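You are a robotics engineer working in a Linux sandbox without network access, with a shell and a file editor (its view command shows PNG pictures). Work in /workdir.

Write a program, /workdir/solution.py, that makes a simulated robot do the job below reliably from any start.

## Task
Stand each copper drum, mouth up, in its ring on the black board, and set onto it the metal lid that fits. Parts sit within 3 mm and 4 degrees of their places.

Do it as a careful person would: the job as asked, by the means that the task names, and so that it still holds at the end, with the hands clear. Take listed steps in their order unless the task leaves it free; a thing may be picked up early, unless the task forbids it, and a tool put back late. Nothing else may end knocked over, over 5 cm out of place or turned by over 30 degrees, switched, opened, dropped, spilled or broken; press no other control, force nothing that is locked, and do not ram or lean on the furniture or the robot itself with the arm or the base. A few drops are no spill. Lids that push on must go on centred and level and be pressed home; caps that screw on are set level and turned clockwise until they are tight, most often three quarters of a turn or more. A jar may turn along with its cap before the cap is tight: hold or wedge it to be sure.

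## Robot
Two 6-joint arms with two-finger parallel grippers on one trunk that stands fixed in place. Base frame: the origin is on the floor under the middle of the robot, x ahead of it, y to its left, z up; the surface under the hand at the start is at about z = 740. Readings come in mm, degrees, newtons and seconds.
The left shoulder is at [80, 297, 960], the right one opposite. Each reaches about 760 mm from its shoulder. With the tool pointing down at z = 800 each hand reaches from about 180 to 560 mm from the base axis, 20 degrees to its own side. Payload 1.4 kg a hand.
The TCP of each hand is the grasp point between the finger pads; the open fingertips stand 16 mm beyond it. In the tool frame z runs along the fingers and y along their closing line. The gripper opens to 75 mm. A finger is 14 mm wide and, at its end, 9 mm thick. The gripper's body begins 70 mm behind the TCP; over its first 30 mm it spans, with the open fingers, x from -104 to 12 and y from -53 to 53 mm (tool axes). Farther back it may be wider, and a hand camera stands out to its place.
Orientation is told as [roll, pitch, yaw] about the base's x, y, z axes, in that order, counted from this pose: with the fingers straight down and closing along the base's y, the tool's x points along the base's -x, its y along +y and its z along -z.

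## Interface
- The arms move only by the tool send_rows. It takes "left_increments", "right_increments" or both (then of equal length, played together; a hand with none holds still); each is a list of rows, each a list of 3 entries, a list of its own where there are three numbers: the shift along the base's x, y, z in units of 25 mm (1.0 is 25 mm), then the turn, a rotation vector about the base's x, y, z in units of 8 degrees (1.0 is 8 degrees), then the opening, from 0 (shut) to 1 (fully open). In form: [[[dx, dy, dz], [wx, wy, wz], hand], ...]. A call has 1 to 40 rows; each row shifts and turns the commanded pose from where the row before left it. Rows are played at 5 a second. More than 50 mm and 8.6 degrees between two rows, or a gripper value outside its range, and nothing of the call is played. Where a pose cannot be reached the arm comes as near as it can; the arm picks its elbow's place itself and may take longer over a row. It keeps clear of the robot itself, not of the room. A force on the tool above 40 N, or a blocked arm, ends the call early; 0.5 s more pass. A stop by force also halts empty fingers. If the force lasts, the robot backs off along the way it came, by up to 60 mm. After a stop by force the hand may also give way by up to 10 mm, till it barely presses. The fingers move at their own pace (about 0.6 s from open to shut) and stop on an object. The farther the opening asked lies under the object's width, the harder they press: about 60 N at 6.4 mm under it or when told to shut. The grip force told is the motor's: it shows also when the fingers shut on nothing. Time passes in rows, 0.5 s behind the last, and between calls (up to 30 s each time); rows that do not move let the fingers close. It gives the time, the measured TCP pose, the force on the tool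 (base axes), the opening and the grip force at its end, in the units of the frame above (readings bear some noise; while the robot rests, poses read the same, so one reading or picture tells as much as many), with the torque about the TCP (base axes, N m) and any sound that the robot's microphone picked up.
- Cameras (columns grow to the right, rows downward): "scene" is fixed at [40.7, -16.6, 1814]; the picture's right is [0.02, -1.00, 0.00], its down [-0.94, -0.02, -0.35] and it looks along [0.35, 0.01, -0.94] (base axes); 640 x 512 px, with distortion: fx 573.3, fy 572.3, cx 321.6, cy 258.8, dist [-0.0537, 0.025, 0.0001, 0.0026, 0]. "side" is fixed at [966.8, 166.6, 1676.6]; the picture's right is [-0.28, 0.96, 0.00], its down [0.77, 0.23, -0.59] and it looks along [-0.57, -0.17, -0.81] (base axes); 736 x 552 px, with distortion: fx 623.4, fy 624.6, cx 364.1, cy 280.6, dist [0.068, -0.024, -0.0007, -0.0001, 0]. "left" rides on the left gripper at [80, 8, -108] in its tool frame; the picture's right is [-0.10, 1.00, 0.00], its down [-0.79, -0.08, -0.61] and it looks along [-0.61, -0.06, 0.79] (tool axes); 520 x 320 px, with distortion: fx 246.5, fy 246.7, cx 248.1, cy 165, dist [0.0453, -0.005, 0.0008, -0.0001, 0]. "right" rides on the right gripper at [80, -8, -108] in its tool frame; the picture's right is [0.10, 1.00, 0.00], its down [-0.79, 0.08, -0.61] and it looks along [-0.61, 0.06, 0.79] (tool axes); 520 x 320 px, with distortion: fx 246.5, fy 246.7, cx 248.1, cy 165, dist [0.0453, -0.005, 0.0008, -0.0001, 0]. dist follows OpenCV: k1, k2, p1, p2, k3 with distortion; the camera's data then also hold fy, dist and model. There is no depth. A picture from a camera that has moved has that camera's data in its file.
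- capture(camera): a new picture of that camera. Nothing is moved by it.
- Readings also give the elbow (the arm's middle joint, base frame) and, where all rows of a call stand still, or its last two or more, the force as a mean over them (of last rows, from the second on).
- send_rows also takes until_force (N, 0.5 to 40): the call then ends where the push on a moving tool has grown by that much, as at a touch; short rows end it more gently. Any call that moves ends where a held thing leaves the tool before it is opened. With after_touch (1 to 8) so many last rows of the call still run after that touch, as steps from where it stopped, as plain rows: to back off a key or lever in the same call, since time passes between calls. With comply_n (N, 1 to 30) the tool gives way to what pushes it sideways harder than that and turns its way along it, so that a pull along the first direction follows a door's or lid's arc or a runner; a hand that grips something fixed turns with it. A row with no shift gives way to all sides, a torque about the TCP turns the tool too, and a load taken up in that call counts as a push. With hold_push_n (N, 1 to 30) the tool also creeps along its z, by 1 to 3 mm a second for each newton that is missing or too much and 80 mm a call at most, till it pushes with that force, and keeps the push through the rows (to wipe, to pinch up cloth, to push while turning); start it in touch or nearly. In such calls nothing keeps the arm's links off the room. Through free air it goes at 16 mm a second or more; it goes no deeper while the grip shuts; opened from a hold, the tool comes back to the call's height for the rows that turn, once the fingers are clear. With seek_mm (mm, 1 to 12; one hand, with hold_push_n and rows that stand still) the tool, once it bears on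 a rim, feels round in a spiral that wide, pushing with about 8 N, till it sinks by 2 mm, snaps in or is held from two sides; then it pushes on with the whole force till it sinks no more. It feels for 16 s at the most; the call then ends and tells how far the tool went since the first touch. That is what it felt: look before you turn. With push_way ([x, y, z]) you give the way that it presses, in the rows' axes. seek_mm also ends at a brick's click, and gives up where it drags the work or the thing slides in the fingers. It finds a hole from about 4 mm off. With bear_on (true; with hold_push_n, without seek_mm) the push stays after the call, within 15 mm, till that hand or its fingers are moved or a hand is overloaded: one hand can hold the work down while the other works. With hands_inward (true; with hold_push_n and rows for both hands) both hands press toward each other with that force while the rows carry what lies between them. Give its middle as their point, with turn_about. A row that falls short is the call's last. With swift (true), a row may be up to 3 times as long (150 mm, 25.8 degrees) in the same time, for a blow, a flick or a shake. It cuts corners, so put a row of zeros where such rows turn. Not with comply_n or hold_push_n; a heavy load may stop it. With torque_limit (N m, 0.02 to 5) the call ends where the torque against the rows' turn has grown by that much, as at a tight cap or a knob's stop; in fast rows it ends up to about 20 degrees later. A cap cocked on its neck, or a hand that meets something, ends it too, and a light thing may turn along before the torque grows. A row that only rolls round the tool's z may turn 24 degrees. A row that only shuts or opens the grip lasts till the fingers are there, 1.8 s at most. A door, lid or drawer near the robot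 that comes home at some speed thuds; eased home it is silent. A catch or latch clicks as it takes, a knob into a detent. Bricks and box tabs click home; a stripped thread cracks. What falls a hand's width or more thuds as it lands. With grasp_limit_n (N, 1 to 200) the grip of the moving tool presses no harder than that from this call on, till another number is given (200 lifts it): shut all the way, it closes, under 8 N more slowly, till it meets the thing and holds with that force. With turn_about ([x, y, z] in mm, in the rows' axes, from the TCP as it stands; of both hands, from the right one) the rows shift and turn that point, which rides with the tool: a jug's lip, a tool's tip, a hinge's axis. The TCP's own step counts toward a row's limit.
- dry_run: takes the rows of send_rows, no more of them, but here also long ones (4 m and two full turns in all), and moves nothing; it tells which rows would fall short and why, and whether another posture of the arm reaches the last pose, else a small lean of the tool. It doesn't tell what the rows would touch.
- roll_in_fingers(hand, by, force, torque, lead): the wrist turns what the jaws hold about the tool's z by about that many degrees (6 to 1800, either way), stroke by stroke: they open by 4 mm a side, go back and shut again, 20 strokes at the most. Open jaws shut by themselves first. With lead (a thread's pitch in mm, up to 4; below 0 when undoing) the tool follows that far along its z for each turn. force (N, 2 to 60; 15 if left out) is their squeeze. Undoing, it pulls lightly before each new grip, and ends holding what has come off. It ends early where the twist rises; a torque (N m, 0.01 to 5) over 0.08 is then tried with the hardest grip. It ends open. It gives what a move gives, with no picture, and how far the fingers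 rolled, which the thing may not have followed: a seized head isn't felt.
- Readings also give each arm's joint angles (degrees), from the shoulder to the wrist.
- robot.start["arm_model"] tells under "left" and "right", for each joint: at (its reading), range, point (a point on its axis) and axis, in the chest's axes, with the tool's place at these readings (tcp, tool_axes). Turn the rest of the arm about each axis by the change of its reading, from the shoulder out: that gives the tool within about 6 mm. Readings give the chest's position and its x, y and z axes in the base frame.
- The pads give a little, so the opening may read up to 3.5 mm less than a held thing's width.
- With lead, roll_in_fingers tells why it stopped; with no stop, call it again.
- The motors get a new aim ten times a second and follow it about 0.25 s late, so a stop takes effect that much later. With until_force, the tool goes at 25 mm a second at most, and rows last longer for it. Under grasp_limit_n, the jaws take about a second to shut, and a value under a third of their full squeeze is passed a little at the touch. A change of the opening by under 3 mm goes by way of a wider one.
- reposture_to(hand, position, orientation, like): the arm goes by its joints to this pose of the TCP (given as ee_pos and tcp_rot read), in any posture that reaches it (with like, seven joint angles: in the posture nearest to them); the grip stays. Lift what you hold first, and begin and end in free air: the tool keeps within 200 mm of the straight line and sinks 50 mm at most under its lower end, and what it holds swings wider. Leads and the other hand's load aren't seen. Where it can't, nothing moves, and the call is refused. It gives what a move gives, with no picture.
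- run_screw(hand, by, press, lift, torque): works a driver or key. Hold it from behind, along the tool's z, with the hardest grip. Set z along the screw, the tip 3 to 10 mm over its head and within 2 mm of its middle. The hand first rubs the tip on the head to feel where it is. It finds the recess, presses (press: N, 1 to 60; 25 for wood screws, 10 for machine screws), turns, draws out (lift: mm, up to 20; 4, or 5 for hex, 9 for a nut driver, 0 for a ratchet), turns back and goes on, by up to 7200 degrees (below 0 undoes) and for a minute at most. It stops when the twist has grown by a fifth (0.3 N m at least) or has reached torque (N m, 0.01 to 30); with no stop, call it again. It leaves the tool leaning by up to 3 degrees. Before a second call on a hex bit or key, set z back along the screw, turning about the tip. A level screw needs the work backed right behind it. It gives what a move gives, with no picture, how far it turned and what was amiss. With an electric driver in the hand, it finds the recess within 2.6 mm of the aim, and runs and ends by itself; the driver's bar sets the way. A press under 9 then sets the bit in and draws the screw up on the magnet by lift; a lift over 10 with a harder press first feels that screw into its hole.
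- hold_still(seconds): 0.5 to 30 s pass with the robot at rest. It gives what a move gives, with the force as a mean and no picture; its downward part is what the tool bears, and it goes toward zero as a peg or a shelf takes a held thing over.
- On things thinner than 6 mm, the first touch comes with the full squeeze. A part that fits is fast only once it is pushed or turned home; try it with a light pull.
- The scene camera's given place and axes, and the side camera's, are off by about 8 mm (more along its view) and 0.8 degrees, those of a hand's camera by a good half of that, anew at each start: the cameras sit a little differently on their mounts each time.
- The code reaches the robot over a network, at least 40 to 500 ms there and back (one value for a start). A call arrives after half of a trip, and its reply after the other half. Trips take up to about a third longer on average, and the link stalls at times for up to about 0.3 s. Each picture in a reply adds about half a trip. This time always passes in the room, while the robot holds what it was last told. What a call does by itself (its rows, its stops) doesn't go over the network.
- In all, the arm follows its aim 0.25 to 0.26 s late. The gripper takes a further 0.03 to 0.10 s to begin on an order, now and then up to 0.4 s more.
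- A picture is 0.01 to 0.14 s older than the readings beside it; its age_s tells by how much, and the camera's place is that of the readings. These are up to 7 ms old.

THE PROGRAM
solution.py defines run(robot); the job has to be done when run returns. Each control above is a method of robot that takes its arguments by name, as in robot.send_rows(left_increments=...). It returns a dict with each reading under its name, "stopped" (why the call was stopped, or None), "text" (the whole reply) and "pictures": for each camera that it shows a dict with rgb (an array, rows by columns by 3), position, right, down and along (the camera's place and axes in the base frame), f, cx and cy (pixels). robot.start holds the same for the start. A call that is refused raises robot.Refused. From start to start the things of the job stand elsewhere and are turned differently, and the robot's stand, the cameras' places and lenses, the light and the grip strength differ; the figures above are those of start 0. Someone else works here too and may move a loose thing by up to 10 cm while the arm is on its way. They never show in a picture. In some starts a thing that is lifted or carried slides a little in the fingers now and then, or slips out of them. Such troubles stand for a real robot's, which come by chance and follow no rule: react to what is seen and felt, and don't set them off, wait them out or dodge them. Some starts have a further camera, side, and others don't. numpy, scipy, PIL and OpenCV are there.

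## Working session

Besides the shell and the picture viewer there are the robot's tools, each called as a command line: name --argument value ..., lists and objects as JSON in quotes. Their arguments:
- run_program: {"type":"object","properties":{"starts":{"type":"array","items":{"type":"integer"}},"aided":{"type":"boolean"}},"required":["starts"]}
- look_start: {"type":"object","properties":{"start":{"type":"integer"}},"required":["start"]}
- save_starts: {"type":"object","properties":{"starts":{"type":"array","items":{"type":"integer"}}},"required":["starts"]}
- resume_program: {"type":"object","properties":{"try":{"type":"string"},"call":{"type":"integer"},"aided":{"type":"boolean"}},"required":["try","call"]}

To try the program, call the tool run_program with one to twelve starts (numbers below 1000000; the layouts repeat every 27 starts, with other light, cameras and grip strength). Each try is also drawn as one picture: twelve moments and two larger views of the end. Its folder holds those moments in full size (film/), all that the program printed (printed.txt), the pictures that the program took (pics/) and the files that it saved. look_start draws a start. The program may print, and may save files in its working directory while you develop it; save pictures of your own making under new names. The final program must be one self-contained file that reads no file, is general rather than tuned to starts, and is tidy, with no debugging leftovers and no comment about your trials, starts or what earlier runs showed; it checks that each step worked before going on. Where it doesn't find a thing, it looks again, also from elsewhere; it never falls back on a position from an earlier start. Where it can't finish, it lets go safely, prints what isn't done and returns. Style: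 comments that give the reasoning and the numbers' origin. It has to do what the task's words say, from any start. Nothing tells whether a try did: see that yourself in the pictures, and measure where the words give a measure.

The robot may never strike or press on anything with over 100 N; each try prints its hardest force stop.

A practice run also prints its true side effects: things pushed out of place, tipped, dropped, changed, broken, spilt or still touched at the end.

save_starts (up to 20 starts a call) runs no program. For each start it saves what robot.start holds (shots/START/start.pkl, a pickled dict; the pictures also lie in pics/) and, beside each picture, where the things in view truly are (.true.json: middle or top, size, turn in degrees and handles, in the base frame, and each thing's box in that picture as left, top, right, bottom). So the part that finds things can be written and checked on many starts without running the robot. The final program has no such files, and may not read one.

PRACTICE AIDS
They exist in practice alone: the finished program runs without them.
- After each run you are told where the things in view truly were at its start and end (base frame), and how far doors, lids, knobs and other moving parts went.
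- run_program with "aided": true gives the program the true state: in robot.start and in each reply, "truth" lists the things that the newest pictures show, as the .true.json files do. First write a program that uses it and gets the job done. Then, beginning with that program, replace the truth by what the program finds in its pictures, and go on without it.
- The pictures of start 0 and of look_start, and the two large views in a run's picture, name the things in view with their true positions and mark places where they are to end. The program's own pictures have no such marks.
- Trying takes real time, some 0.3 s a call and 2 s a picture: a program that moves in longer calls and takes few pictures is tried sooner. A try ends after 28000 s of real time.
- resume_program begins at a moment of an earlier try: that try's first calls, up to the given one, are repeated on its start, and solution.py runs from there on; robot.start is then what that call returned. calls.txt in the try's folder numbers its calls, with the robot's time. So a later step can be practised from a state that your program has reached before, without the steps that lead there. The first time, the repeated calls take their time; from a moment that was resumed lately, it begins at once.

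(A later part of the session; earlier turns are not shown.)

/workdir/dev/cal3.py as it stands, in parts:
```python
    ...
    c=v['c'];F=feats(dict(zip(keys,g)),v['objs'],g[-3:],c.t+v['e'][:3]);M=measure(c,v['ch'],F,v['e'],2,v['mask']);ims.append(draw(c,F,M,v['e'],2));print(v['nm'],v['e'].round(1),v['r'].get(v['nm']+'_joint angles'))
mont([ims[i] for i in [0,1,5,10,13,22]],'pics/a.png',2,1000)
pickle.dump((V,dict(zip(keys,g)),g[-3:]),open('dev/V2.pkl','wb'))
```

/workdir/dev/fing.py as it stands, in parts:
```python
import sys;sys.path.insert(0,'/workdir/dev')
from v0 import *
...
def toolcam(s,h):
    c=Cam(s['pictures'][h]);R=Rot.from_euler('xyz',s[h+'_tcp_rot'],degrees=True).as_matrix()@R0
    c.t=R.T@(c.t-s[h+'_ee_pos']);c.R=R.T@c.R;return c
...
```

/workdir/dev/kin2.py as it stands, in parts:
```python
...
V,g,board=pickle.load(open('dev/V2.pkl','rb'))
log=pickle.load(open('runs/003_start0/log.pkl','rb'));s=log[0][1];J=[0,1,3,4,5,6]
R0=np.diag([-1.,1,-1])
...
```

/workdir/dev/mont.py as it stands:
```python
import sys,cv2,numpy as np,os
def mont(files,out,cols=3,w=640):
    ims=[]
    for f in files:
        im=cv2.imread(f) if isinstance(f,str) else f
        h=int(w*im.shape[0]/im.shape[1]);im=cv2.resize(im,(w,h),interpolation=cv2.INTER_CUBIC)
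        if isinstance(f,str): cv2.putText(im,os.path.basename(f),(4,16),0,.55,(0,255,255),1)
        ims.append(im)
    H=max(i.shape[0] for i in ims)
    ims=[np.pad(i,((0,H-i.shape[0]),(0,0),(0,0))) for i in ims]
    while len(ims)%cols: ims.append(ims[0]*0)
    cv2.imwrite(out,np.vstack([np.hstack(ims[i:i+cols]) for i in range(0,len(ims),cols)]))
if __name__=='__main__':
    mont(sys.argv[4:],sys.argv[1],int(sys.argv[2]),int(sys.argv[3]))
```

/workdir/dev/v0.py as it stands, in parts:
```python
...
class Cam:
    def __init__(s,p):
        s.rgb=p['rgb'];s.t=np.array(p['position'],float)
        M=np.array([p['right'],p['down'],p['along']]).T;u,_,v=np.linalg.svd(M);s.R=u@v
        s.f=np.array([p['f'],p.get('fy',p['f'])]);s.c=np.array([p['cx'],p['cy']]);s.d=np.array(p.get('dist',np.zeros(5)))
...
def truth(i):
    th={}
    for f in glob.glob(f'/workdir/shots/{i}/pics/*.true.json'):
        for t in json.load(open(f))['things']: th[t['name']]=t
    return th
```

```bash
cd /workdir; mkdir -p src; cat > src/a_geometry.py <<'E'
"""Stand three copper drums in their rings on the black board, then set a lid on each.

The readings of these soft arms are degrees off, so nothing is placed by the readings alone:
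  1. The fixed cameras find the board and the parts roughly, by their round edges.
  2. Each hand looks at the board from a few sides. That tells its joints' zero errors, and the
     fingers in its picture tell where its camera really sits.
  3. A drum is wider than the jaws open and is taken by its wall; a lid is taken by its knob. The hand
     camera steers the grasp, then measures the held part and its seat in one picture until they agree.
  4. Each placed part is inspected. Whatever was moved, lost or badly seated is found and taken again.

Units: mm and degrees. A pose is a 4 x 4 matrix in the base frame; a part's origin is the middle of its
underside, with z along its axis.
"""
import itertools
from dataclasses import dataclass

import cv2
import numpy as np
from scipy.ndimage import gaussian_filter1d
from scipy.optimize import least_squares
from scipy.spatial.transform import Rotation

TABLE_Z = 740.0                                  # from the robot's description
TOOL_DOWN = np.diag([-1.0, 1.0, -1.0])           # the tool's axes at roll = pitch = yaw = 0
UP = np.array([0.0, 0.0, 1.0])

# The parts' dimensions, measured in close pictures. Tuples run small, medium, large.
SIZES = ("small", "medium", "large")
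DRUM_RADIUS = (46.5, 53.5, 61.5)                 # over the rolled rim
DRUM_HEIGHT = (52.0, 60.0, 68.0)
WALL_INSET = 2.0                                 # from that radius to the middle of the wall
LID_RADIUS = (48.5, 55.5, 63.5)
DOME_RADIUS = (37.1, 43.0, 49.7)
PLUG_HEIGHT = 5.0                                # the plug under a lid's flange, which enters the drum
KNOB_RADIUS, KNOB_MIDDLE, LID_HEIGHT = 14.0, 41.0, 49.0
BOARD_HALF_WIDTH, BOARD_ENDS, BOARD_HEIGHT = 76.0, (-215.0, 185.6), 5.0
RING_Y = (124.6, 0.0, -138.6)                    # along the board, from its medium ring
RING_MARGIN, RING_TOP = 9.1, 23.0                # outer radius beyond the drum's; top over the table


# ---------------------------------------------------------------- poses

def turn(vector):
    """Rotation matrices for rotation vectors in degrees."""
    vector = np.asarray(vector, float)
    matrix = Rotation.from_rotvec(vector.reshape(-1, 3), degrees=True).as_matrix()
    return matrix.reshape(vector.shape[:-1] + (3, 3))


def pose(position=(0, 0, 0), axes=np.eye(3)):
    position, axes = np.asarray(position, float), np.asarray(axes, float)
    out = np.zeros(np.broadcast_shapes(position.shape[:-1], axes.shape[:-2]) + (4, 4))
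    out[..., :3, :3], out[..., :3, 3], out[..., 3, 3] = axes, position, 1.0
    return out


def inverse(frame):
    return np.linalg.inv(frame)


def carry_points(frame, points):
    return points @ np.swapaxes(frame[..., :3, :3], -1, -2) + frame[..., None, :3, 3]


def shifted(frame, by):
    return pose(frame[..., :3, 3] + by, frame[..., :3, :3])


def nudged(frame, step):
    """The pose shifted by step[:3] and turned about its own origin by step[3:], in base axes."""
    return pose(frame[..., :3, 3] + step[..., :3], turn(step[..., 3:]) @ frame[..., :3, :3])


def difference(to, origin):
    """The step for which nudged(origin, step) is `to`."""
    rotation = to[..., :3, :3] @ np.swapaxes(origin[..., :3, :3], -1, -2)
    vector = Rotation.from_matrix(rotation.reshape(-1, 3, 3)).as_rotvec(degrees=True)
    return np.concatenate([to[..., :3, 3] - origin[..., :3, 3], vector.reshape(rotation.shape[:-1])], -1)


def angle_between(a, b):
    return np.degrees(np.arctan2(np.linalg.norm(np.cross(a, b)), a @ b))


def swing(a, b):
    """The least rotation that takes direction a to direction b."""
    axis = np.cross(a, b)
    return turn(axis / (np.linalg.norm(axis) + 1e-12) * angle_between(a, b))


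def grid(*ranges):
    return np.stack(np.meshgrid(*ranges, indexing="ij"), -1).reshape(-1, len(ranges)).astype(float)


def span(reach, step):
    return np.arange(-(reach // step), reach // step + 1) * step

E
cat > src/b_vision.py <<'E'

# ---------------------------------------------------------------- what the things look like

BRIGHT, STEEL, COPPER = range(3)                 # colour channels, see View
CONTRAST = np.array([30.0, 12.0, 20.0])          # grey levels across a clear edge in each of them
RIDGE = 0                                        # in place of an edge's sign: a thin bright line


@dataclass
class Edges:
    """Sample points on the edges of a thing, in its own frame.

    An edge shows when the line of sight, `rise` above it, has moved outward by `least` to `most`
    from the circle of `radius` that it lies on. That covers the ways a round thing hides itself.
    """
    point: np.ndarray
    outward: np.ndarray
    along: np.ndarray
    channel: np.ndarray
    sign: np.ndarray                             # +1: the channel is higher inside; -1: outside
    radius: np.ndarray
    rise: np.ndarray
    least: np.ndarray
    most: np.ndarray

    def __getitem__(self, chosen):
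        return Edges(*(field[chosen] for field in vars(self).values()))

    def __add__(self, other):
        return Edges(*map(np.concatenate, zip(vars(self).values(), vars(other).values())))

    def placed(self, frame):
        axes = frame[:3, :3].T
        return Edges(carry_points(frame, self.point), self.outward @ axes, self.along @ axes,
                     *list(vars(self).values())[3:])

    def facing(self, eye):
        sight = eye[..., None, :] - self.point
        reached = self.radius[:, None] * self.outward + sight * (self.rise / sight[..., 2])[..., None]
        moved = np.hypot(reached[..., 0], reached[..., 1]) - self.radius
        return (moved > self.least) & (moved < self.most)


def edges_at(point, outward, along, channel, sign, radius=1e4, rise=10.0, least=-np.inf, most=np.inf):
    rest = (np.full(len(point), value) for value in (channel, sign, radius, rise, least, most))
    return Edges(point, np.broadcast_to(outward, point.shape), np.broadcast_to(along, point.shape), *rest)


def circle(radius, z, channel, sign, y=0.0, count=72, **gate):
    angle = np.arange(count) * 2 * np.pi / count
    outward = np.stack([np.cos(angle), np.sin(angle), 0 * angle], 1)
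    return edges_at(radius * outward + [0, y, z], outward, np.cross(UP, outward), channel, sign, radius, **gate)


def line(start, end, outward, pitch, **gate):
    """A straight edge that is dark on its inner side."""
    start, end = np.array(start, float), np.array(end, float)
    length = np.linalg.norm(end - start)
    count = max(1, round(length / pitch))
    point = start + np.outer((np.arange(count) + 0.5) / count, end - start)
    return edges_at(point, np.array(outward, float), (end - start) / length, BRIGHT, -1, **gate)


def drum_edges(size):
    radius, height = DRUM_RADIUS[size], DRUM_HEIGHT[size]
    rim = circle(radius - 1.7, height - 1.7, BRIGHT, RIDGE)
    far_lip = circle(radius - 0.7, height - 1.4, STEEL, 1, most=0.0)
    foot = circle(radius - 4.4, 5.9, COPPER, 1, least=1.5)
    floor = circle(radius - 5.5, 5.6, BRIGHT, 1, rise=height - 5.6, most=-1.5)
    return rim + far_lip + foot + floor


def lid_edges(size):
    radius = LID_RADIUS[size]
    flange = circle(radius - 0.3, 7.0, STEEL, 1, count=108, rise=KNOB_MIDDLE - 7.0,
                    least=KNOB_RADIUS + 8.0 - radius)
    dome = circle(DOME_RADIUS[size], 8.3, BRIGHT, -1, least=-1.0)
    return flange + dome


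def board_edges():
    rings = [circle(radius + RING_MARGIN, RING_TOP, BRIGHT, 1, y) for radius, y in zip(DRUM_RADIUS, RING_Y)]
    half, (low, high) = BOARD_HALF_WIDTH, BOARD_ENDS
    corners = [(half, low), (half, high), (-half, high), (-half, low)]
    out = rings[0] + rings[1] + rings[2]
    for index, outward in enumerate([(1, 0, 0), (0, 1, 0), (-1, 0, 0), (0, -1, 0)]):
        a, b = corners[index], corners[(index + 1) % 4]
        # The board's flank is as dark as its top: the outline is its foot on the near side, its top on the far.
        out += line((*a, 0.4), (*b, 0.4), outward, 6.0, least=0.0)
        out += line((*a, BOARD_HEIGHT), (*b, BOARD_HEIGHT), outward, 6.0, most=0.0)
    return out


@dataclass
class Tube:
    """An upright hollow cylinder in `frame`: what hides things from a camera or stands in a hand's way."""
    frame: np.ndarray
    inner: float
    outer: float
    foot: float
    top: float

    def hides(self, points, eye, margin=2.5):
        back = inverse(self.frame)
        start, sight = carry_points(back, points), carry_points(back, eye[None])[0]
        sight = sight - start
        enter, leave = (np.clip((z - start[..., 2]) / sight[..., 2], 0, 1) for z in (self.foot, self.top))
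        start, sight = start[..., :2], sight[..., :2]
        nearest = np.clip(-(start * sight).sum(-1) / ((sight ** 2).sum(-1) + 1e-9), enter, leave)
        distance = [np.linalg.norm(start + t[..., None] * sight, axis=-1) for t in (nearest, enter, leave)]
        return ((leave - enter > 1e-3) & (distance[0] < self.outer + margin)
                & (np.maximum(distance[1], distance[2]) > self.inner - margin))

    def clearance(self, points):
        local = carry_points(inverse(self.frame), points)
        radius = np.hypot(local[..., 0], local[..., 1])
        beside = np.maximum(np.maximum(radius - self.outer, self.inner - radius), 0)
        return np.hypot(beside, np.maximum(local[..., 2] - self.top, 0))


class Part:
    """A drum or a lid, with the pose at which it was last seen (None while it is not found)."""

    def __init__(self, kind, size):
        self.kind, self.size, self.name = kind, size, f"{SIZES[size]} {kind}"
        self.is_drum = kind == "drum"
        self.edges = drum_edges(size) if self.is_drum else lid_edges(size)
        self.radius = (DRUM_RADIUS if self.is_drum else LID_RADIUS)[size]
        self.height = DRUM_HEIGHT[size] if self.is_drum else LID_HEIGHT
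        self.pose = None
        self.seated = False

    def tubes(self, frame=None):
        frame = self.pose if frame is None else frame
        if frame is None:
            return []
        if self.is_drum:
            return [Tube(frame, self.radius - 3.5, self.radius, 5.0, self.height), Tube(frame, 0, self.radius - 4, 0, 5.0)]
        return [Tube(frame, 0, self.radius, PLUG_HEIGHT, 7.5), Tube(frame, 0, DOME_RADIUS[self.size], 0, 18.0),
                Tube(frame, 0, KNOB_RADIUS, 18.0, LID_HEIGHT)]


def ring_tubes(board):
    return [Tube(board @ pose((0, y, 0)), radius + 2.0, radius + RING_MARGIN, 0, RING_TOP - 1.0)
            for radius, y in zip(DRUM_RADIUS, RING_Y)]


# ---------------------------------------------------------------- finding things in a picture

def stated_placement(picture):
    u, _, v = np.linalg.svd(np.array([picture["right"], picture["down"], picture["along"]]).T)
    return pose(picture["position"], u @ v)


@dataclass
class Match:
    pose: np.ndarray
    share: float                                 # of the edge samples that should show, those that do
    count: int                                   # how many should show

    @property
    def score(self):
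        return self.share * self.count / (self.count + 15.0)


class View:
    """A picture, the pose of its camera, and the search for known edges in it."""

    def __init__(self, picture, placement, tint=None):
        self.placement, self.eye = placement, placement[:3, 3]
        self.focal = np.array([picture["f"], picture.get("fy", picture["f"])])
        self.centre = np.array([picture["cx"], picture["cy"]])
        self.lens = np.array(picture.get("dist", np.zeros(5)), float)
        self.rgb = np.asarray(picture["rgb"], np.float32)
        self.free = np.zeros(self.rgb.shape[:2], np.uint8)      # where no border or finger is in the way
        self.free[4:-4, 4:-4] = 1
        self.tint = self.table_tint() if tint is None else tint
        # With the table's colour divided out, it is zero in both colour channels, in light and in shade.
        red, green, blue = np.moveaxis(self.rgb / self.tint, 2, 0)
        self.channels = np.stack([self.rgb.mean(2), blue - green, 1.5 * (red - green)]).astype(np.float32)
        self.smooth = np.stack([cv2.GaussianBlur(channel, (0, 0), 1.0) for channel in self.channels])

    def table_tint(self):
        """The commonest colour on the bench in front of the robot, with green as 1."""
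        spots = grid(np.arange(300, 680, 6), np.arange(-600, 400, 6), [TABLE_Z])
        column, row, inside = self.pixels(spots)
        colour = cv2.blur(self.rgb, (3, 3))[row[inside], column[inside]]
        colour = colour[(colour[:, 1] > 70) & (colour.max(1) < 245)]
        if len(colour) < 50:
            return np.array([1.1, 1.0, 0.8])                    # the bench's tan under white light
        ratio = colour / colour[:, 1:2]
        tint = np.median(ratio, 0)
        for width in (0.08, 0.05, 0.03, 0.03):
            tint = np.average(ratio, 0, np.exp(-0.5 * (((ratio - tint) / width) ** 2).sum(1)) + 1e-9)
        return tint

    def project(self, points):
        local = (points - self.eye) @ self.placement[:3, :3]
        depth = np.maximum(local[..., 2], 1.0)
        x, y = np.clip(local[..., 0] / depth, -2, 2), np.clip(local[..., 1] / depth, -2, 2)
        k1, k2, p1, p2, k3 = self.lens
        r2 = x * x + y * y
        near = np.minimum(r2, 2.0)                              # the lens formula holds inside the picture only
        gain = 1 + near * (k1 + near * (k2 + near * k3))
        bent = [x * gain + 2 * p1 * x * y + p2 * (r2 + 2 * x * x), y * gain + p1 * (r2 + 2 * y * y) + 2 * p2 * x * y]
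        return np.stack(bent, -1) * self.focal + self.centre

    def pixels(self, points):
        spot = np.rint(self.project(points)).astype(int)
        height, width = self.free.shape
        column, row = np.clip(spot[..., 0], 0, width - 1), np.clip(spot[..., 1], 0, height - 1)
        return column, row, self.free[row, column] > 0

    def showing(self, edges, frame, tubes):
        points = carry_points(frame, edges.point)
        eye = carry_points(inverse(frame), self.eye[None])[..., 0, :]
        shown = edges.facing(eye) & self.pixels(points)[2]
        for tube in tubes:
            shown &= ~tube.hides(points, self.eye)
        return shown

    def contrast(self, edges, frames, width, tubes=()):
        """For many poses at once: how clearly the colours differ `width` to either side of the edges."""
        inner, outer = (self.pixels(carry_points(frames, edges.point + side * width * edges.outward))
                        for side in (-1, 1))
        step = self.smooth[edges.channel, inner[1], inner[0]] - self.smooth[edges.channel, outer[1], outer[0]]
        shown = self.showing(edges, frames, tubes)
        clear = np.clip(edges.sign * step / CONTRAST[edges.channel], -0.5, 1.0)
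        return (clear * shown).sum(-1) / (shown.sum(-1) + 0.15 * len(edges.point))

    def candidates(self, edges, frames, width=3.0, tubes=(), keep=3, apart=10.0):
        """The most promising of these poses, some way apart. A sparse first pass saves time."""
        edges = edges[edges.sign != RIDGE]
        if len(frames) > 800:
            sparse = edges[::len(edges.point) // 36]
            rough = np.concatenate([self.contrast(sparse, chunk, width)
                                    for chunk in np.array_split(frames, len(frames) // 8000 + 1)])
            frames = frames[np.argsort(-rough)[:800]]
        chosen = []
        for frame in frames[np.argsort(-self.contrast(edges, frames, width, tubes))]:
            if all(np.linalg.norm(frame[:3, 3] - other[:3, 3]) > apart for other in chosen):
                chosen.append(frame)
                if len(chosen) == keep:
                    break
        return chosen

    def trace(self, edges, frame, reach):
        """Search up to `reach` pixels across each edge: the place found, the way searched, and whether it is clear."""
        spot, ahead, out = (self.project(carry_points(frame, edges.point + 0.5 * way))
                            for way in (0, edges.along, edges.outward))
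        normal = (ahead - spot)[:, ::-1] * [1, -1]
        normal *= (np.sign((normal * (out - spot)).sum(1)) / (np.linalg.norm(normal, axis=1) + 1e-9))[:, None]
        pitch, pad = 0.25, 12                                   # pixels a sample; samples for the filter's ends
        offsets = span(reach + pad * pitch, pitch)
        path = (spot[:, None] + offsets[:, None] * normal[:, None]).astype(np.float32)
        profiles = np.stack([cv2.remap(channel, path[..., 0], path[..., 1], cv2.INTER_CUBIC,
                                       borderMode=cv2.BORDER_REPLICATE) for channel in self.channels])
        rows = np.arange(len(spot))
        profile = profiles[edges.channel, rows]
        slope = -edges.sign[:, None] * gaussian_filter1d(profile, 0.8 / pitch, order=1) / pitch
        crest = -gaussian_filter1d(profile, 1.0 / pitch, order=2) / pitch ** 2
        response = np.where(edges.sign[:, None] == RIDGE, crest, slope)[:, pad - 1:1 - pad]
        offsets = offsets[pad:-pad]
        before, here, after = response[:, :-2], response[:, 1:-1], response[:, 2:]
        peaks = np.where((here > before) & (here >= after), here, 0)
        best = (peaks * np.exp(-0.5 * (offsets / reach) ** 2)).argmax(1)
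        a, b, c = before[rows, best], here[rows, best], after[rows, best]
        offset = offsets[best] + pitch * np.clip(0.5 * (a - c) / (a - 2 * b + c - 1e-9), -1, 1)
        # A clear edge blurred over a few pixels has a slope of at least a sixth of its contrast a pixel.
        return spot + offset[:, None] * normal, normal, peaks[rows, best] > CONTRAST[edges.channel] / 6.0

    def fit(self, edges, start, expected, slack, tubes=(), reaches=(6, 4, 3, 2, 2)):
        """Move the edges from `start` onto those in the picture. `slack` is how far (mm along x, y, z; degrees
        about them) the thing is likely to be from `expected`; it decides what the picture leaves open."""
        frame = start
        for reach in reaches:
            shown = edges[self.showing(edges, frame, tubes)]
            if len(shown.point) < 10:
                return Match(frame, 0.0, 0)
            found, normal, clear = self.trace(shown, frame, reach)
            for _ in range(3):
                trials = nudged(frame, np.vstack([np.zeros(6), 0.01 * np.eye(6)]))
                miss = ((self.project(carry_points(trials, shown.point)) - found) * normal).sum(-1)
                slope = (miss[1:] - miss[0]) / 0.01
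                # Cauchy weights drop false edges. Neighbouring samples err alike, so each counts as 1.4 pixels.
                weight = clear / (1 + (miss[0] / (0.25 * reach)) ** 2) / 1.4 ** 2
                pull = 1 / np.square(slack)
                step = np.linalg.solve((slope * weight) @ slope.T + np.diag(pull),
                                       (slope * weight) @ miss[0] + pull * difference(frame, expected))
                frame = nudged(frame, -step)
        return Match(frame, float(np.mean(clear & (np.abs(miss[0]) < 0.8))), len(clear))

    def find(self, edges, frames, slack, tubes=(), width=3.0, keep=3):
        """Fits from the most promising of these poses, the best first."""
        starts = self.candidates(edges, frames, width, tubes, keep)
        return sorted((self.fit(edges, start, start, slack, tubes) for start in starts), key=lambda m: -m.score)

E
cat > build.sh <<'E'
#!/bin/sh
cat /workdir/src/[a-z]_*.py > /workdir/${1:-solution.py}
E
chmod +x build.sh; ./build.sh dev/sol.py
cat > dev/t1.py <<'E'
import sys;sys.path.insert(0,'/workdir/dev')
from sol import *
from v0 import start,truth
import time
np.set_printoptions(suppress=True,linewidth=200,precision=1)
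parts=[Part(k,s) for k in('drum','lid') for s in range(3)];BE=board_edges()
for i in range(int(sys.argv[1]),int(sys.argv[2])):
    s=start(i);th=truth(i)
    for cam in('scene','side'):
        t=time.time();p=s['pictures'][cam];v=View(p,stated_placement(p))
        g=grid(np.arange(240,520,5),np.arange(-420,260,5),span(12,4))
        m=v.find(BE,pose(np.c_[g[:,:2],0*g[:,0]+740],turn(g[:,2:]*UP)),[20,20,12,1,1,5],ring_tubes(np.eye(4))[:0],width=4)
        o=f'{i:2d} {cam:5s} {v.tint[0]:.2f} {v.tint[2]:.2f} B{m[0].pose[:3,3]} {difference(m[0].pose,np.eye(4))[5]:.1f} {m[0].score:.2f} |'
        fr=pose(grid(np.arange(220,780,4),np.arange(-800,560,4),[740]))
        for q in parts:
            M=v.find(q.edges,fr,[10,10,8,1.5,1.5,1],keep=4);c=np.array(th[f'{SIZES[q.size]} sample {q.kind}']['centre'][:2])
            good=[m.score for m in M if np.linalg.norm(m.pose[:2,3]-c)<35];bad=[m.score for m in M if np.linalg.norm(m.pose[:2,3]-c)>=35]
            o+=f' {max(good+[0]):.2f}/{max(bad+[0]):.2f}'
        print(o,round(time.time()-t,1),flush=True)
E
export OMP_NUM_THREADS=1 OPENBLAS_NUM_THREADS=1; python3 dev/t1.py 0 12 > /tmp/o1 & python3 dev/t1.py 12 24 > /tmp/o2; wait; cat /tmp/o1 /tmp/o2
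```

```text
 0 scene 1.08 0.81 B[347.4 -15.3 747.9] 0.0 0.93 | 0.65/0.59 0.71/0.28 0.92/0.37 0.91/0.36 0.71/0.65 0.88/0.66 14.6
 0 side  1.08 0.83 B[327.8 -22.9 740.1] -0.4 0.88 | 0.89/0.27 0.86/0.36 0.90/0.23 0.91/0.66 0.91/0.67 0.91/0.67 13.5
 1 scene 1.09 0.84 B[ 386.3 -124.9  754.9] 0.2 0.94 | 0.56/0.31 0.90/0.49 0.91/0.53 0.91/0.48 0.63/0.64 0.91/0.63 11.8
 1 side  1.09 0.82 B[ 368.2 -123.2  748.9] 0.3 0.92 | 0.57/0.31 0.67/0.63 0.74/0.53 0.89/0.51 0.91/0.62 0.91/0.68 10.9
 2 scene 1.12 0.81 B[ 376.6 -136.1  754.1] -0.1 0.93 | 0.71/0.52 0.88/0.49 0.91/0.56 0.91/0.33 0.00/0.66 0.91/0.65 13.8
 2 side  1.11 0.83 B[ 373.8 -131.2  735.2] 0.2 0.89 | 0.79/0.37 0.78/0.48 0.83/0.21 0.86/0.60 0.91/0.64 0.91/0.68 13.1
 3 scene 1.08 0.85 B[354.5  13.8 739.5] 0.5 0.93 | 0.63/0.59 0.87/0.58 0.89/0.48 0.91/0.41 0.84/0.67 0.91/0.67 13.2
 3 side  1.06 0.86 B[372.1  26.9 729.9] -0.3 0.91 | 0.89/0.44 0.90/0.28 0.84/0.36 0.90/0.68 0.90/0.66 0.91/0.67 12.6
 4 scene 1.10 0.83 B[ 365.1 -195.3  729.1] 0.1 0.95 | 0.62/0.31 0.90/0.47 0.91/0.35 0.91/0.44 0.70/0.67 0.91/0.65 11.2
 4 side  1.07 0.83 B[ 375.5 -192.4  746.5] -0.4 0.56 | 0.63/0.27 0.76/0.60 0.44/0.45 0.80/0.43 0.91/0.50 0.91/0.45 11.6
 5 scene 1.09 0.83 B[ 349.5 -231.9  741.3] 0.2 0.94 | 0.84/0.44 0.89/0.36 0.91/0.43 0.91/0.64 0.72/0.63 0.91/0.65 10.9
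 5 side  1.06 0.85 B[ 340.7 -219.7  742.1] -0.0 0.75 | 0.88/0.25 0.61/0.30 0.80/0.30 0.82/0.63 0.85/0.41 0.76/0.67 13.0
 6 scene 1.07 0.89 B[ 289.4 -197.3  742.5] -0.3 0.94 | 0.91/0.35 0.92/0.36 0.91/0.40 0.91/0.64 0.82/0.65 0.90/0.65 13.6
 6 side  1.05 0.90 B[ 305.1 -207.8  745.8] -0.1 0.21 | 0.46/0.39 0.53/0.65 0.68/0.39 0.52/0.43 0.90/0.53 0.91/0.22 13.2
 7 scene 1.09 0.84 B[ 351.9 -227.8  742.2] 0.4 0.93 | 0.00/0.43 0.87/0.40 0.89/0.36 0.91/0.46 0.00/0.66 0.90/0.66 12.8
 7 side  1.11 0.81 B[ 338.8 -243.1  741.9] 0.2 0.91 | 0.81/0.44 0.82/0.64 0.83/0.70 0.91/0.55 0.91/0.67 0.91/0.67 13.8
 8 scene 1.06 0.85 B[ 382.2 -128.8  744.8] 0.7 0.94 | 0.00/0.70 0.92/0.46 0.91/0.54 0.91/0.46 0.82/0.66 0.91/0.65 12.9
 8 side  1.08 0.83 B[ 365.6 -121.8  733.8] -0.8 0.84 | 0.92/0.42 0.91/0.32 0.89/0.39 0.90/0.66 0.90/0.67 0.91/0.67 11.0
 9 scene 1.15 0.81 B[ 359.2 -197.3  757.3] -0.0 0.92 | 0.90/0.59 0.74/0.40 0.90/0.54 0.91/0.68 0.57/0.65 0.91/0.65 12.5
 9 side  1.05 0.82 B[ 371.7 -196.6  736. ] 0.2 0.91 | 0.67/0.36 0.79/0.38 0.73/0.31 0.88/0.43 0.91/0.64 0.91/0.68 11.5
10 scene 1.07 0.82 B[ 402.1 -226.4  747.7] -0.1 0.81 | 0.73/0.59 0.90/0.77 0.86/0.55 0.91/0.38 0.91/0.67 0.91/0.66 12.9
10 side  1.06 0.80 B[ 401.4 -247.   741.6] 0.0 0.72 | 0.69/0.36 0.81/0.63 0.83/0.36 0.89/0.57 0.91/0.50 0.91/0.52 14.7
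11 scene 1.09 0.84 B[ 379.7 -201.6  743. ] -0.6 0.73 | 0.66/0.53 0.88/0.61 0.90/0.40 0.91/0.37 0.89/0.67 0.84/0.67 13.3
11 side  1.06 0.86 B[ 367.8 -202.8  741. ] -0.1 0.47 | 0.80/0.19 0.91/0.40 0.00/0.29 0.90/0.57 0.90/0.66 0.86/0.46 13.7
12 scene 1.06 0.87 B[ 332.  -153.5  744.1] 0.2 0.93 | 0.90/0.47 0.90/0.36 0.90/0.34 0.91/0.66 0.00/0.67 0.91/0.65 14.8
12 side  1.07 0.87 B[ 336.3 -174.2  745.8] 0.3 0.85 | 0.91/0.56 0.89/0.39 0.90/0.39 0.90/0.68 0.89/0.47 0.90/0.69 13.4
13 scene 1.03 0.86 B[ 302.7 -188.7  733.3] -0.3 0.81 | 0.71/0.45 0.79/0.37 0.90/0.39 0.91/0.52 0.65/0.65 0.91/0.66 13.0
13 side  1.03 0.88 B[ 305.5 -193.2  737.2] 0.0 0.92 | 0.83/0.61 0.91/0.42 0.91/0.48 0.91/0.66 0.90/0.67 0.91/0.67 12.3
14 scene 1.06 0.88 B[ 394.8 -202.2  744.8] 0.0 0.95 | 0.88/0.65 0.85/0.33 0.90/0.37 0.91/0.65 0.91/0.66 0.91/0.66 12.5
14 side  1.05 0.89 B[ 371.  -190.5  741.9] 0.4 0.93 | 0.91/0.28 0.85/0.30 0.90/0.39 0.87/0.69 0.88/0.67 0.88/0.67 12.2
15 scene 1.03 0.86 B[ 372.1 -213.   742.5] -0.5 0.78 | 0.91/0.59 0.87/0.34 0.91/0.47 0.91/0.66 0.00/0.67 0.91/0.68 10.8
15 side  1.04 0.85 B[ 368.  -183.4  733.1] -0.1 0.38 | 0.87/0.23 0.87/0.26 0.79/0.22 0.00/0.66 0.45/0.65 0.43/0.51 10.7
16 scene 1.08 0.82 B[ 307.2 -188.5  740.2] -0.2 0.93 | 0.85/0.51 0.91/0.29 0.91/0.40 0.91/0.65 0.74/0.67 0.91/0.67 11.4
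16 side  1.06 0.84 B[ 299.8 -209.2  740.5] -0.2 0.91 | 0.88/0.65 0.91/0.38 0.89/0.63 0.91/0.68 0.91/0.67 0.91/0.68 13.8
17 scene 1.07 0.81 B[ 390.3 -229.3  730. ] -0.6 0.93 | 0.87/0.46 0.86/0.45 0.89/0.24 0.91/0.66 0.91/0.67 0.91/0.66 13.2
17 side  1.10 0.79 B[ 411.9 -220.   738.2] 0.2 0.53 | 0.76/0.31 0.86/0.35 0.71/0.34 0.89/0.59 0.90/0.66 0.88/0.50 12.1
18 scene 1.08 0.83 B[334.8 -22.  740.7] -0.5 0.94 | 0.54/0.62 0.79/0.38 0.92/0.42 0.91/0.36 0.65/0.65 0.91/0.66 12.3
18 side  1.10 0.83 B[340.3 -20.2 745.3] -0.2 0.83 | 0.91/0.34 0.91/0.19 0.80/0.35 0.55/0.69 0.89/0.67 0.90/0.64 11.5
19 scene 1.06 0.81 B[ 378.9 -126.9  745.4] -0.0 0.95 | 0.71/0.67 0.87/0.41 0.90/0.52 0.91/0.49 0.63/0.65 0.91/0.64 13.7
19 side  1.02 0.85 B[ 364.4 -135.7  741.4] -0.3 0.56 | 0.80/0.47 0.86/0.46 0.00/0.41 0.88/0.60 0.90/0.67 0.89/0.37 14.0
20 scene 1.12 0.79 B[ 309.3 -181.   746.1] -0.0 0.71 | 0.89/0.61 0.90/0.62 0.53/0.35 0.91/0.65 0.91/0.65 0.91/0.48 14.3
20 side  1.10 0.80 B[ 311.3 -199.5  745.2] 0.1 0.93 | 0.77/0.44 0.87/0.41 0.89/0.48 0.84/0.55 0.88/0.68 0.00/0.67 13.2
21 scene 1.09 0.79 B[ 381.1 -195.9  729.8] 0.5 0.82 | 0.86/0.41 0.78/0.63 0.90/0.40 0.91/0.66 0.91/0.66 0.79/0.67 14.2
21 side  1.15 0.77 B[ 373.7 -185.1  732.7] 0.0 0.91 | 0.73/0.41 0.81/0.35 0.82/0.34 0.90/0.40 0.91/0.64 0.91/0.67 10.0
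22 scene 1.02 0.86 B[ 303.9 -217.4  747.6] 0.3 0.94 | 0.75/0.59 0.83/0.41 0.90/0.46 0.91/0.57 0.00/0.65 0.91/0.65 12.0
22 side  1.02 0.87 B[ 308.4 -193.4  742.2] -0.4 0.92 | 0.88/0.55 0.85/0.63 0.87/0.67 0.91/0.64 0.91/0.67 0.91/0.67 12.8
23 scene 1.09 0.83 B[ 365.8 -187.4  727.9] 0.3 0.92 | 0.80/0.35 0.90/0.39 0.90/0.29 0.91/0.65 0.89/0.66 0.91/0.69 13.7
23 side  1.06 0.87 B[ 364.9 -199.6  743.4] -0.0 0.36 | 0.65/0.50 0.72/0.57 0.88/0.55 0.83/0.62 0.84/0.53 0.91/0.62 13.0
```

```bash
cd /workdir; cat > dev/fing2.py <<'E'
import sys;sys.path.insert(0,'/workdir/dev')
from sol import *
from v0 import start
import pickle
np.set_printoptions(suppress=True,linewidth=200,precision=2)
def rp(r,h): return pose(r[h+'_ee_pos'],Rotation.from_euler('xyz',r[h+'_tcp_rot'],degrees=True).as_matrix()@TOOL_DOWN)
log=pickle.load(open('runs/003_start0/log.pkl','rb'));s=log[0][1]
for h in('left','right'):
    X0=inverse(rp(s,h))@stated_placement(s['pictures'][h]);D=[]
    for (k,r),(k2,c) in zip(log,log[1:]):
        if k2==h+'cap': D.append(difference(inverse(rp(r,h))@stated_placement(c['pictures'][h]),X0))
    print(h,X0[:3,3],np.mean(D,0),np.std(D,0))
    print(np.mean([(inverse(rp(start(i),h))@stated_placement(start(i)['pictures'][h]))[:3,3] for i in range(40)],0),np.std([(inverse(rp(start(i),h))@stated_placement(start(i)['pictures'][h]))[:3,3] for i in range(40)],0))
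def fe(g,w=75):
    za,t0,t1,t2,x0,x1,x2=g;out=None
    for s in(-1,1):
        y=lambda t:s*(w/2+t)
        e=line((8,y(t0),8),(8,y(t1),-12),(0,s,0),2)+line((8,y(t2),-20),(8,y(t2+10*.4*2.5),-45),(0,s,0),2.5)+line((x1,y(0),2),(x2,y(0),-30),(-1,0,0),4)+line((8,y(.6),za),(8,y(2),za),(0,0,1),.35)
        out=e if out is None else out+e
    out.rise[:]=0;return out
def fe(g,w=75):
    za,t0,t1,t2,t3,x1,x2=g;out=None
    def ln(a,b,o,n):
        a,b=np.array(a,float),np.array(b,float);P=a+np.outer((np.arange(n)+.5)/n,b-a);return edges_at(P,np.array(o,float),(b-a)/np.linalg.norm(b-a),BRIGHT,-1)
    for s in(-1,1):
        y=lambda t:s*(w/2+t)
        e=ln((8,y(t0),7),(8,y(t1),-11),(0,s,0),10)+ln((8,y(t2),-20),(8,y(t3),-45),(0,s,0),10)+ln((x1,y(0),4),(x2,y(0),-20),(0,-s,0),14)+ln((8,y(.6),za),(8,y(1.6),za),(0,0,1),4)
        out=e if out is None else out+e
    return out
g=np.array([10.5,3,6,9,19,-8,-40]);V=[]
for i in range(40):
    s=start(i)
    for h in('left','right'):
        v=View(s['pictures'][h],inverse(rp(s,h))@stated_placement(s['pictures'][h]),np.array([1.1,1,.8]));V.append([v,None,h])
def ov(v,E,F):
    im=cv2.resize(v.rgb.astype(np.uint8),None,fx=2,fy=2,interpolation=cv2.INTER_CUBIC)[:,:,::-1].copy()
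    for p in v.project(carry_points(F,E.point)): cv2.circle(im,tuple(((p+.5)*2).astype(int).tolist()),1,(0,255,0),-1)
    return im[200:560,150:900]
fr=pose(grid(span(12,1.5),span(12,1.5),span(12,1.5)))
for it in range(5):
    E=fe(g);M=[]
    for x in V:
        v=x[0]
        if it in(0,2): x[1]=v.candidates(E,fr,1.5,keep=1)[0]
        m=v.fit(E,x[1],np.eye(4),[5,5,5,.01,.01,.01],reaches=(5,3,2) if it<2 else (3,2));x[1]=m.pose;M.append(m.share)
    T=[x[0].trace(E,x[1],5 if it<2 else 2) for x in V];use=[i for i in range(len(V)) if M[i]>=np.percentile(M,30)]
    S=np.eye(7)*.01;b=np.zeros(7)
    for i in use:
        v,F,_=V[i];f,n,c=T[i];R=lambda g,F:((v.project(carry_points(F,fe(g).point))-f)*n).sum(1);r=R(g,F);w=c/(1+(r/(1.5 if it<2 else .5))**2)
        Jg=np.stack([(R(g+.01*e,F)-r)/.01 for e in np.eye(7)],1);Je=np.stack([(R(g,shifted(F,.01*e))-r)/.01 for e in np.eye(3)],1)
        A=np.linalg.inv(Je.T@(w[:,None]*Je)+np.eye(3)*.03);B=Je.T@(w[:,None]*Jg);a=Je.T@(w*r)+.03*F[:3,3];S+=Jg.T@(w[:,None]*Jg)-B.T@A@B;b+=Jg.T@(w*r)-B.T@A@a
    g=g-np.linalg.solve(S,b);P=np.array([V[i][1][:3,3] for i in use]);print(g,np.percentile(M,[10,30,50,90]),P.mean(0),P.std(0),[P[[V[i][2]==h for i in use]].mean(0) for h in('left','right')])
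from mont import mont
mont([ov(x[0],fe(g),x[1]) for x in V[:6]],'pics/a.png',2,750)
E
python3 dev/fing2.py
```

```text
left [  79.94    6.71 -107.44] [-0.3  -0.17  0.36 -0.03 -0.02  0.03] [0.41 0.36 0.5  0.05 0.06 0.08]
[  79.65    7.81 -107.2 ] [0.96 1.   0.21]
right [  80.11   -7.5  -107.79] [ 0.14  0.28  0.03  0.04 -0.03  0.04] [0.27 0.38 0.39 0.04 0.1  0.05]
[  79.85   -7.87 -107.8 ] [0.58 0.58 0.39]
[ 13.54   3.29   6.46   9.77  20.23 -17.03 -28.1 ] [0.57 0.65 0.7  0.75] [-1.09 -0.01  2.77] [4.   2.73 4.53] [array([-1.07,  0.67,  2.88]), array([-1.1 , -0.59,  2.67])]
[ 13.87   3.13   6.31   9.71  20.19 -15.79 -30.52] [0.63 0.87 0.91 0.95] [-1.38 -0.01  0.79] [4.   2.78 4.87] [array([-1.67,  0.84,  1.3 ]), array([-1.16, -0.63,  0.42])]
[ 13.73   3.11   6.29   9.65  20.12 -15.43 -30.67] [0.67 0.93 0.97 1.  ] [-0.71 -0.13 -0.17] [4.03 2.73 5.13] [array([-0.83,  0.69,  0.  ]), array([-0.6 , -0.82, -0.31])]
[ 13.77   3.1    6.29   9.66  20.13 -15.4  -30.81] [0.71 0.93 0.97 1.  ] [-0.79 -0.03  0.06] [4.04 2.77 5.13] [array([-0.88,  0.74,  0.22]), array([-0.72, -0.67, -0.08])]
[ 13.77   3.1    6.29   9.66  20.12 -15.38 -30.83] [0.71 0.93 0.97 1.  ] [-0.78 -0.03 -0.01] [4.04 2.77 5.13] [array([-0.86,  0.75,  0.15]), array([-0.71, -0.67, -0.14])]
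```

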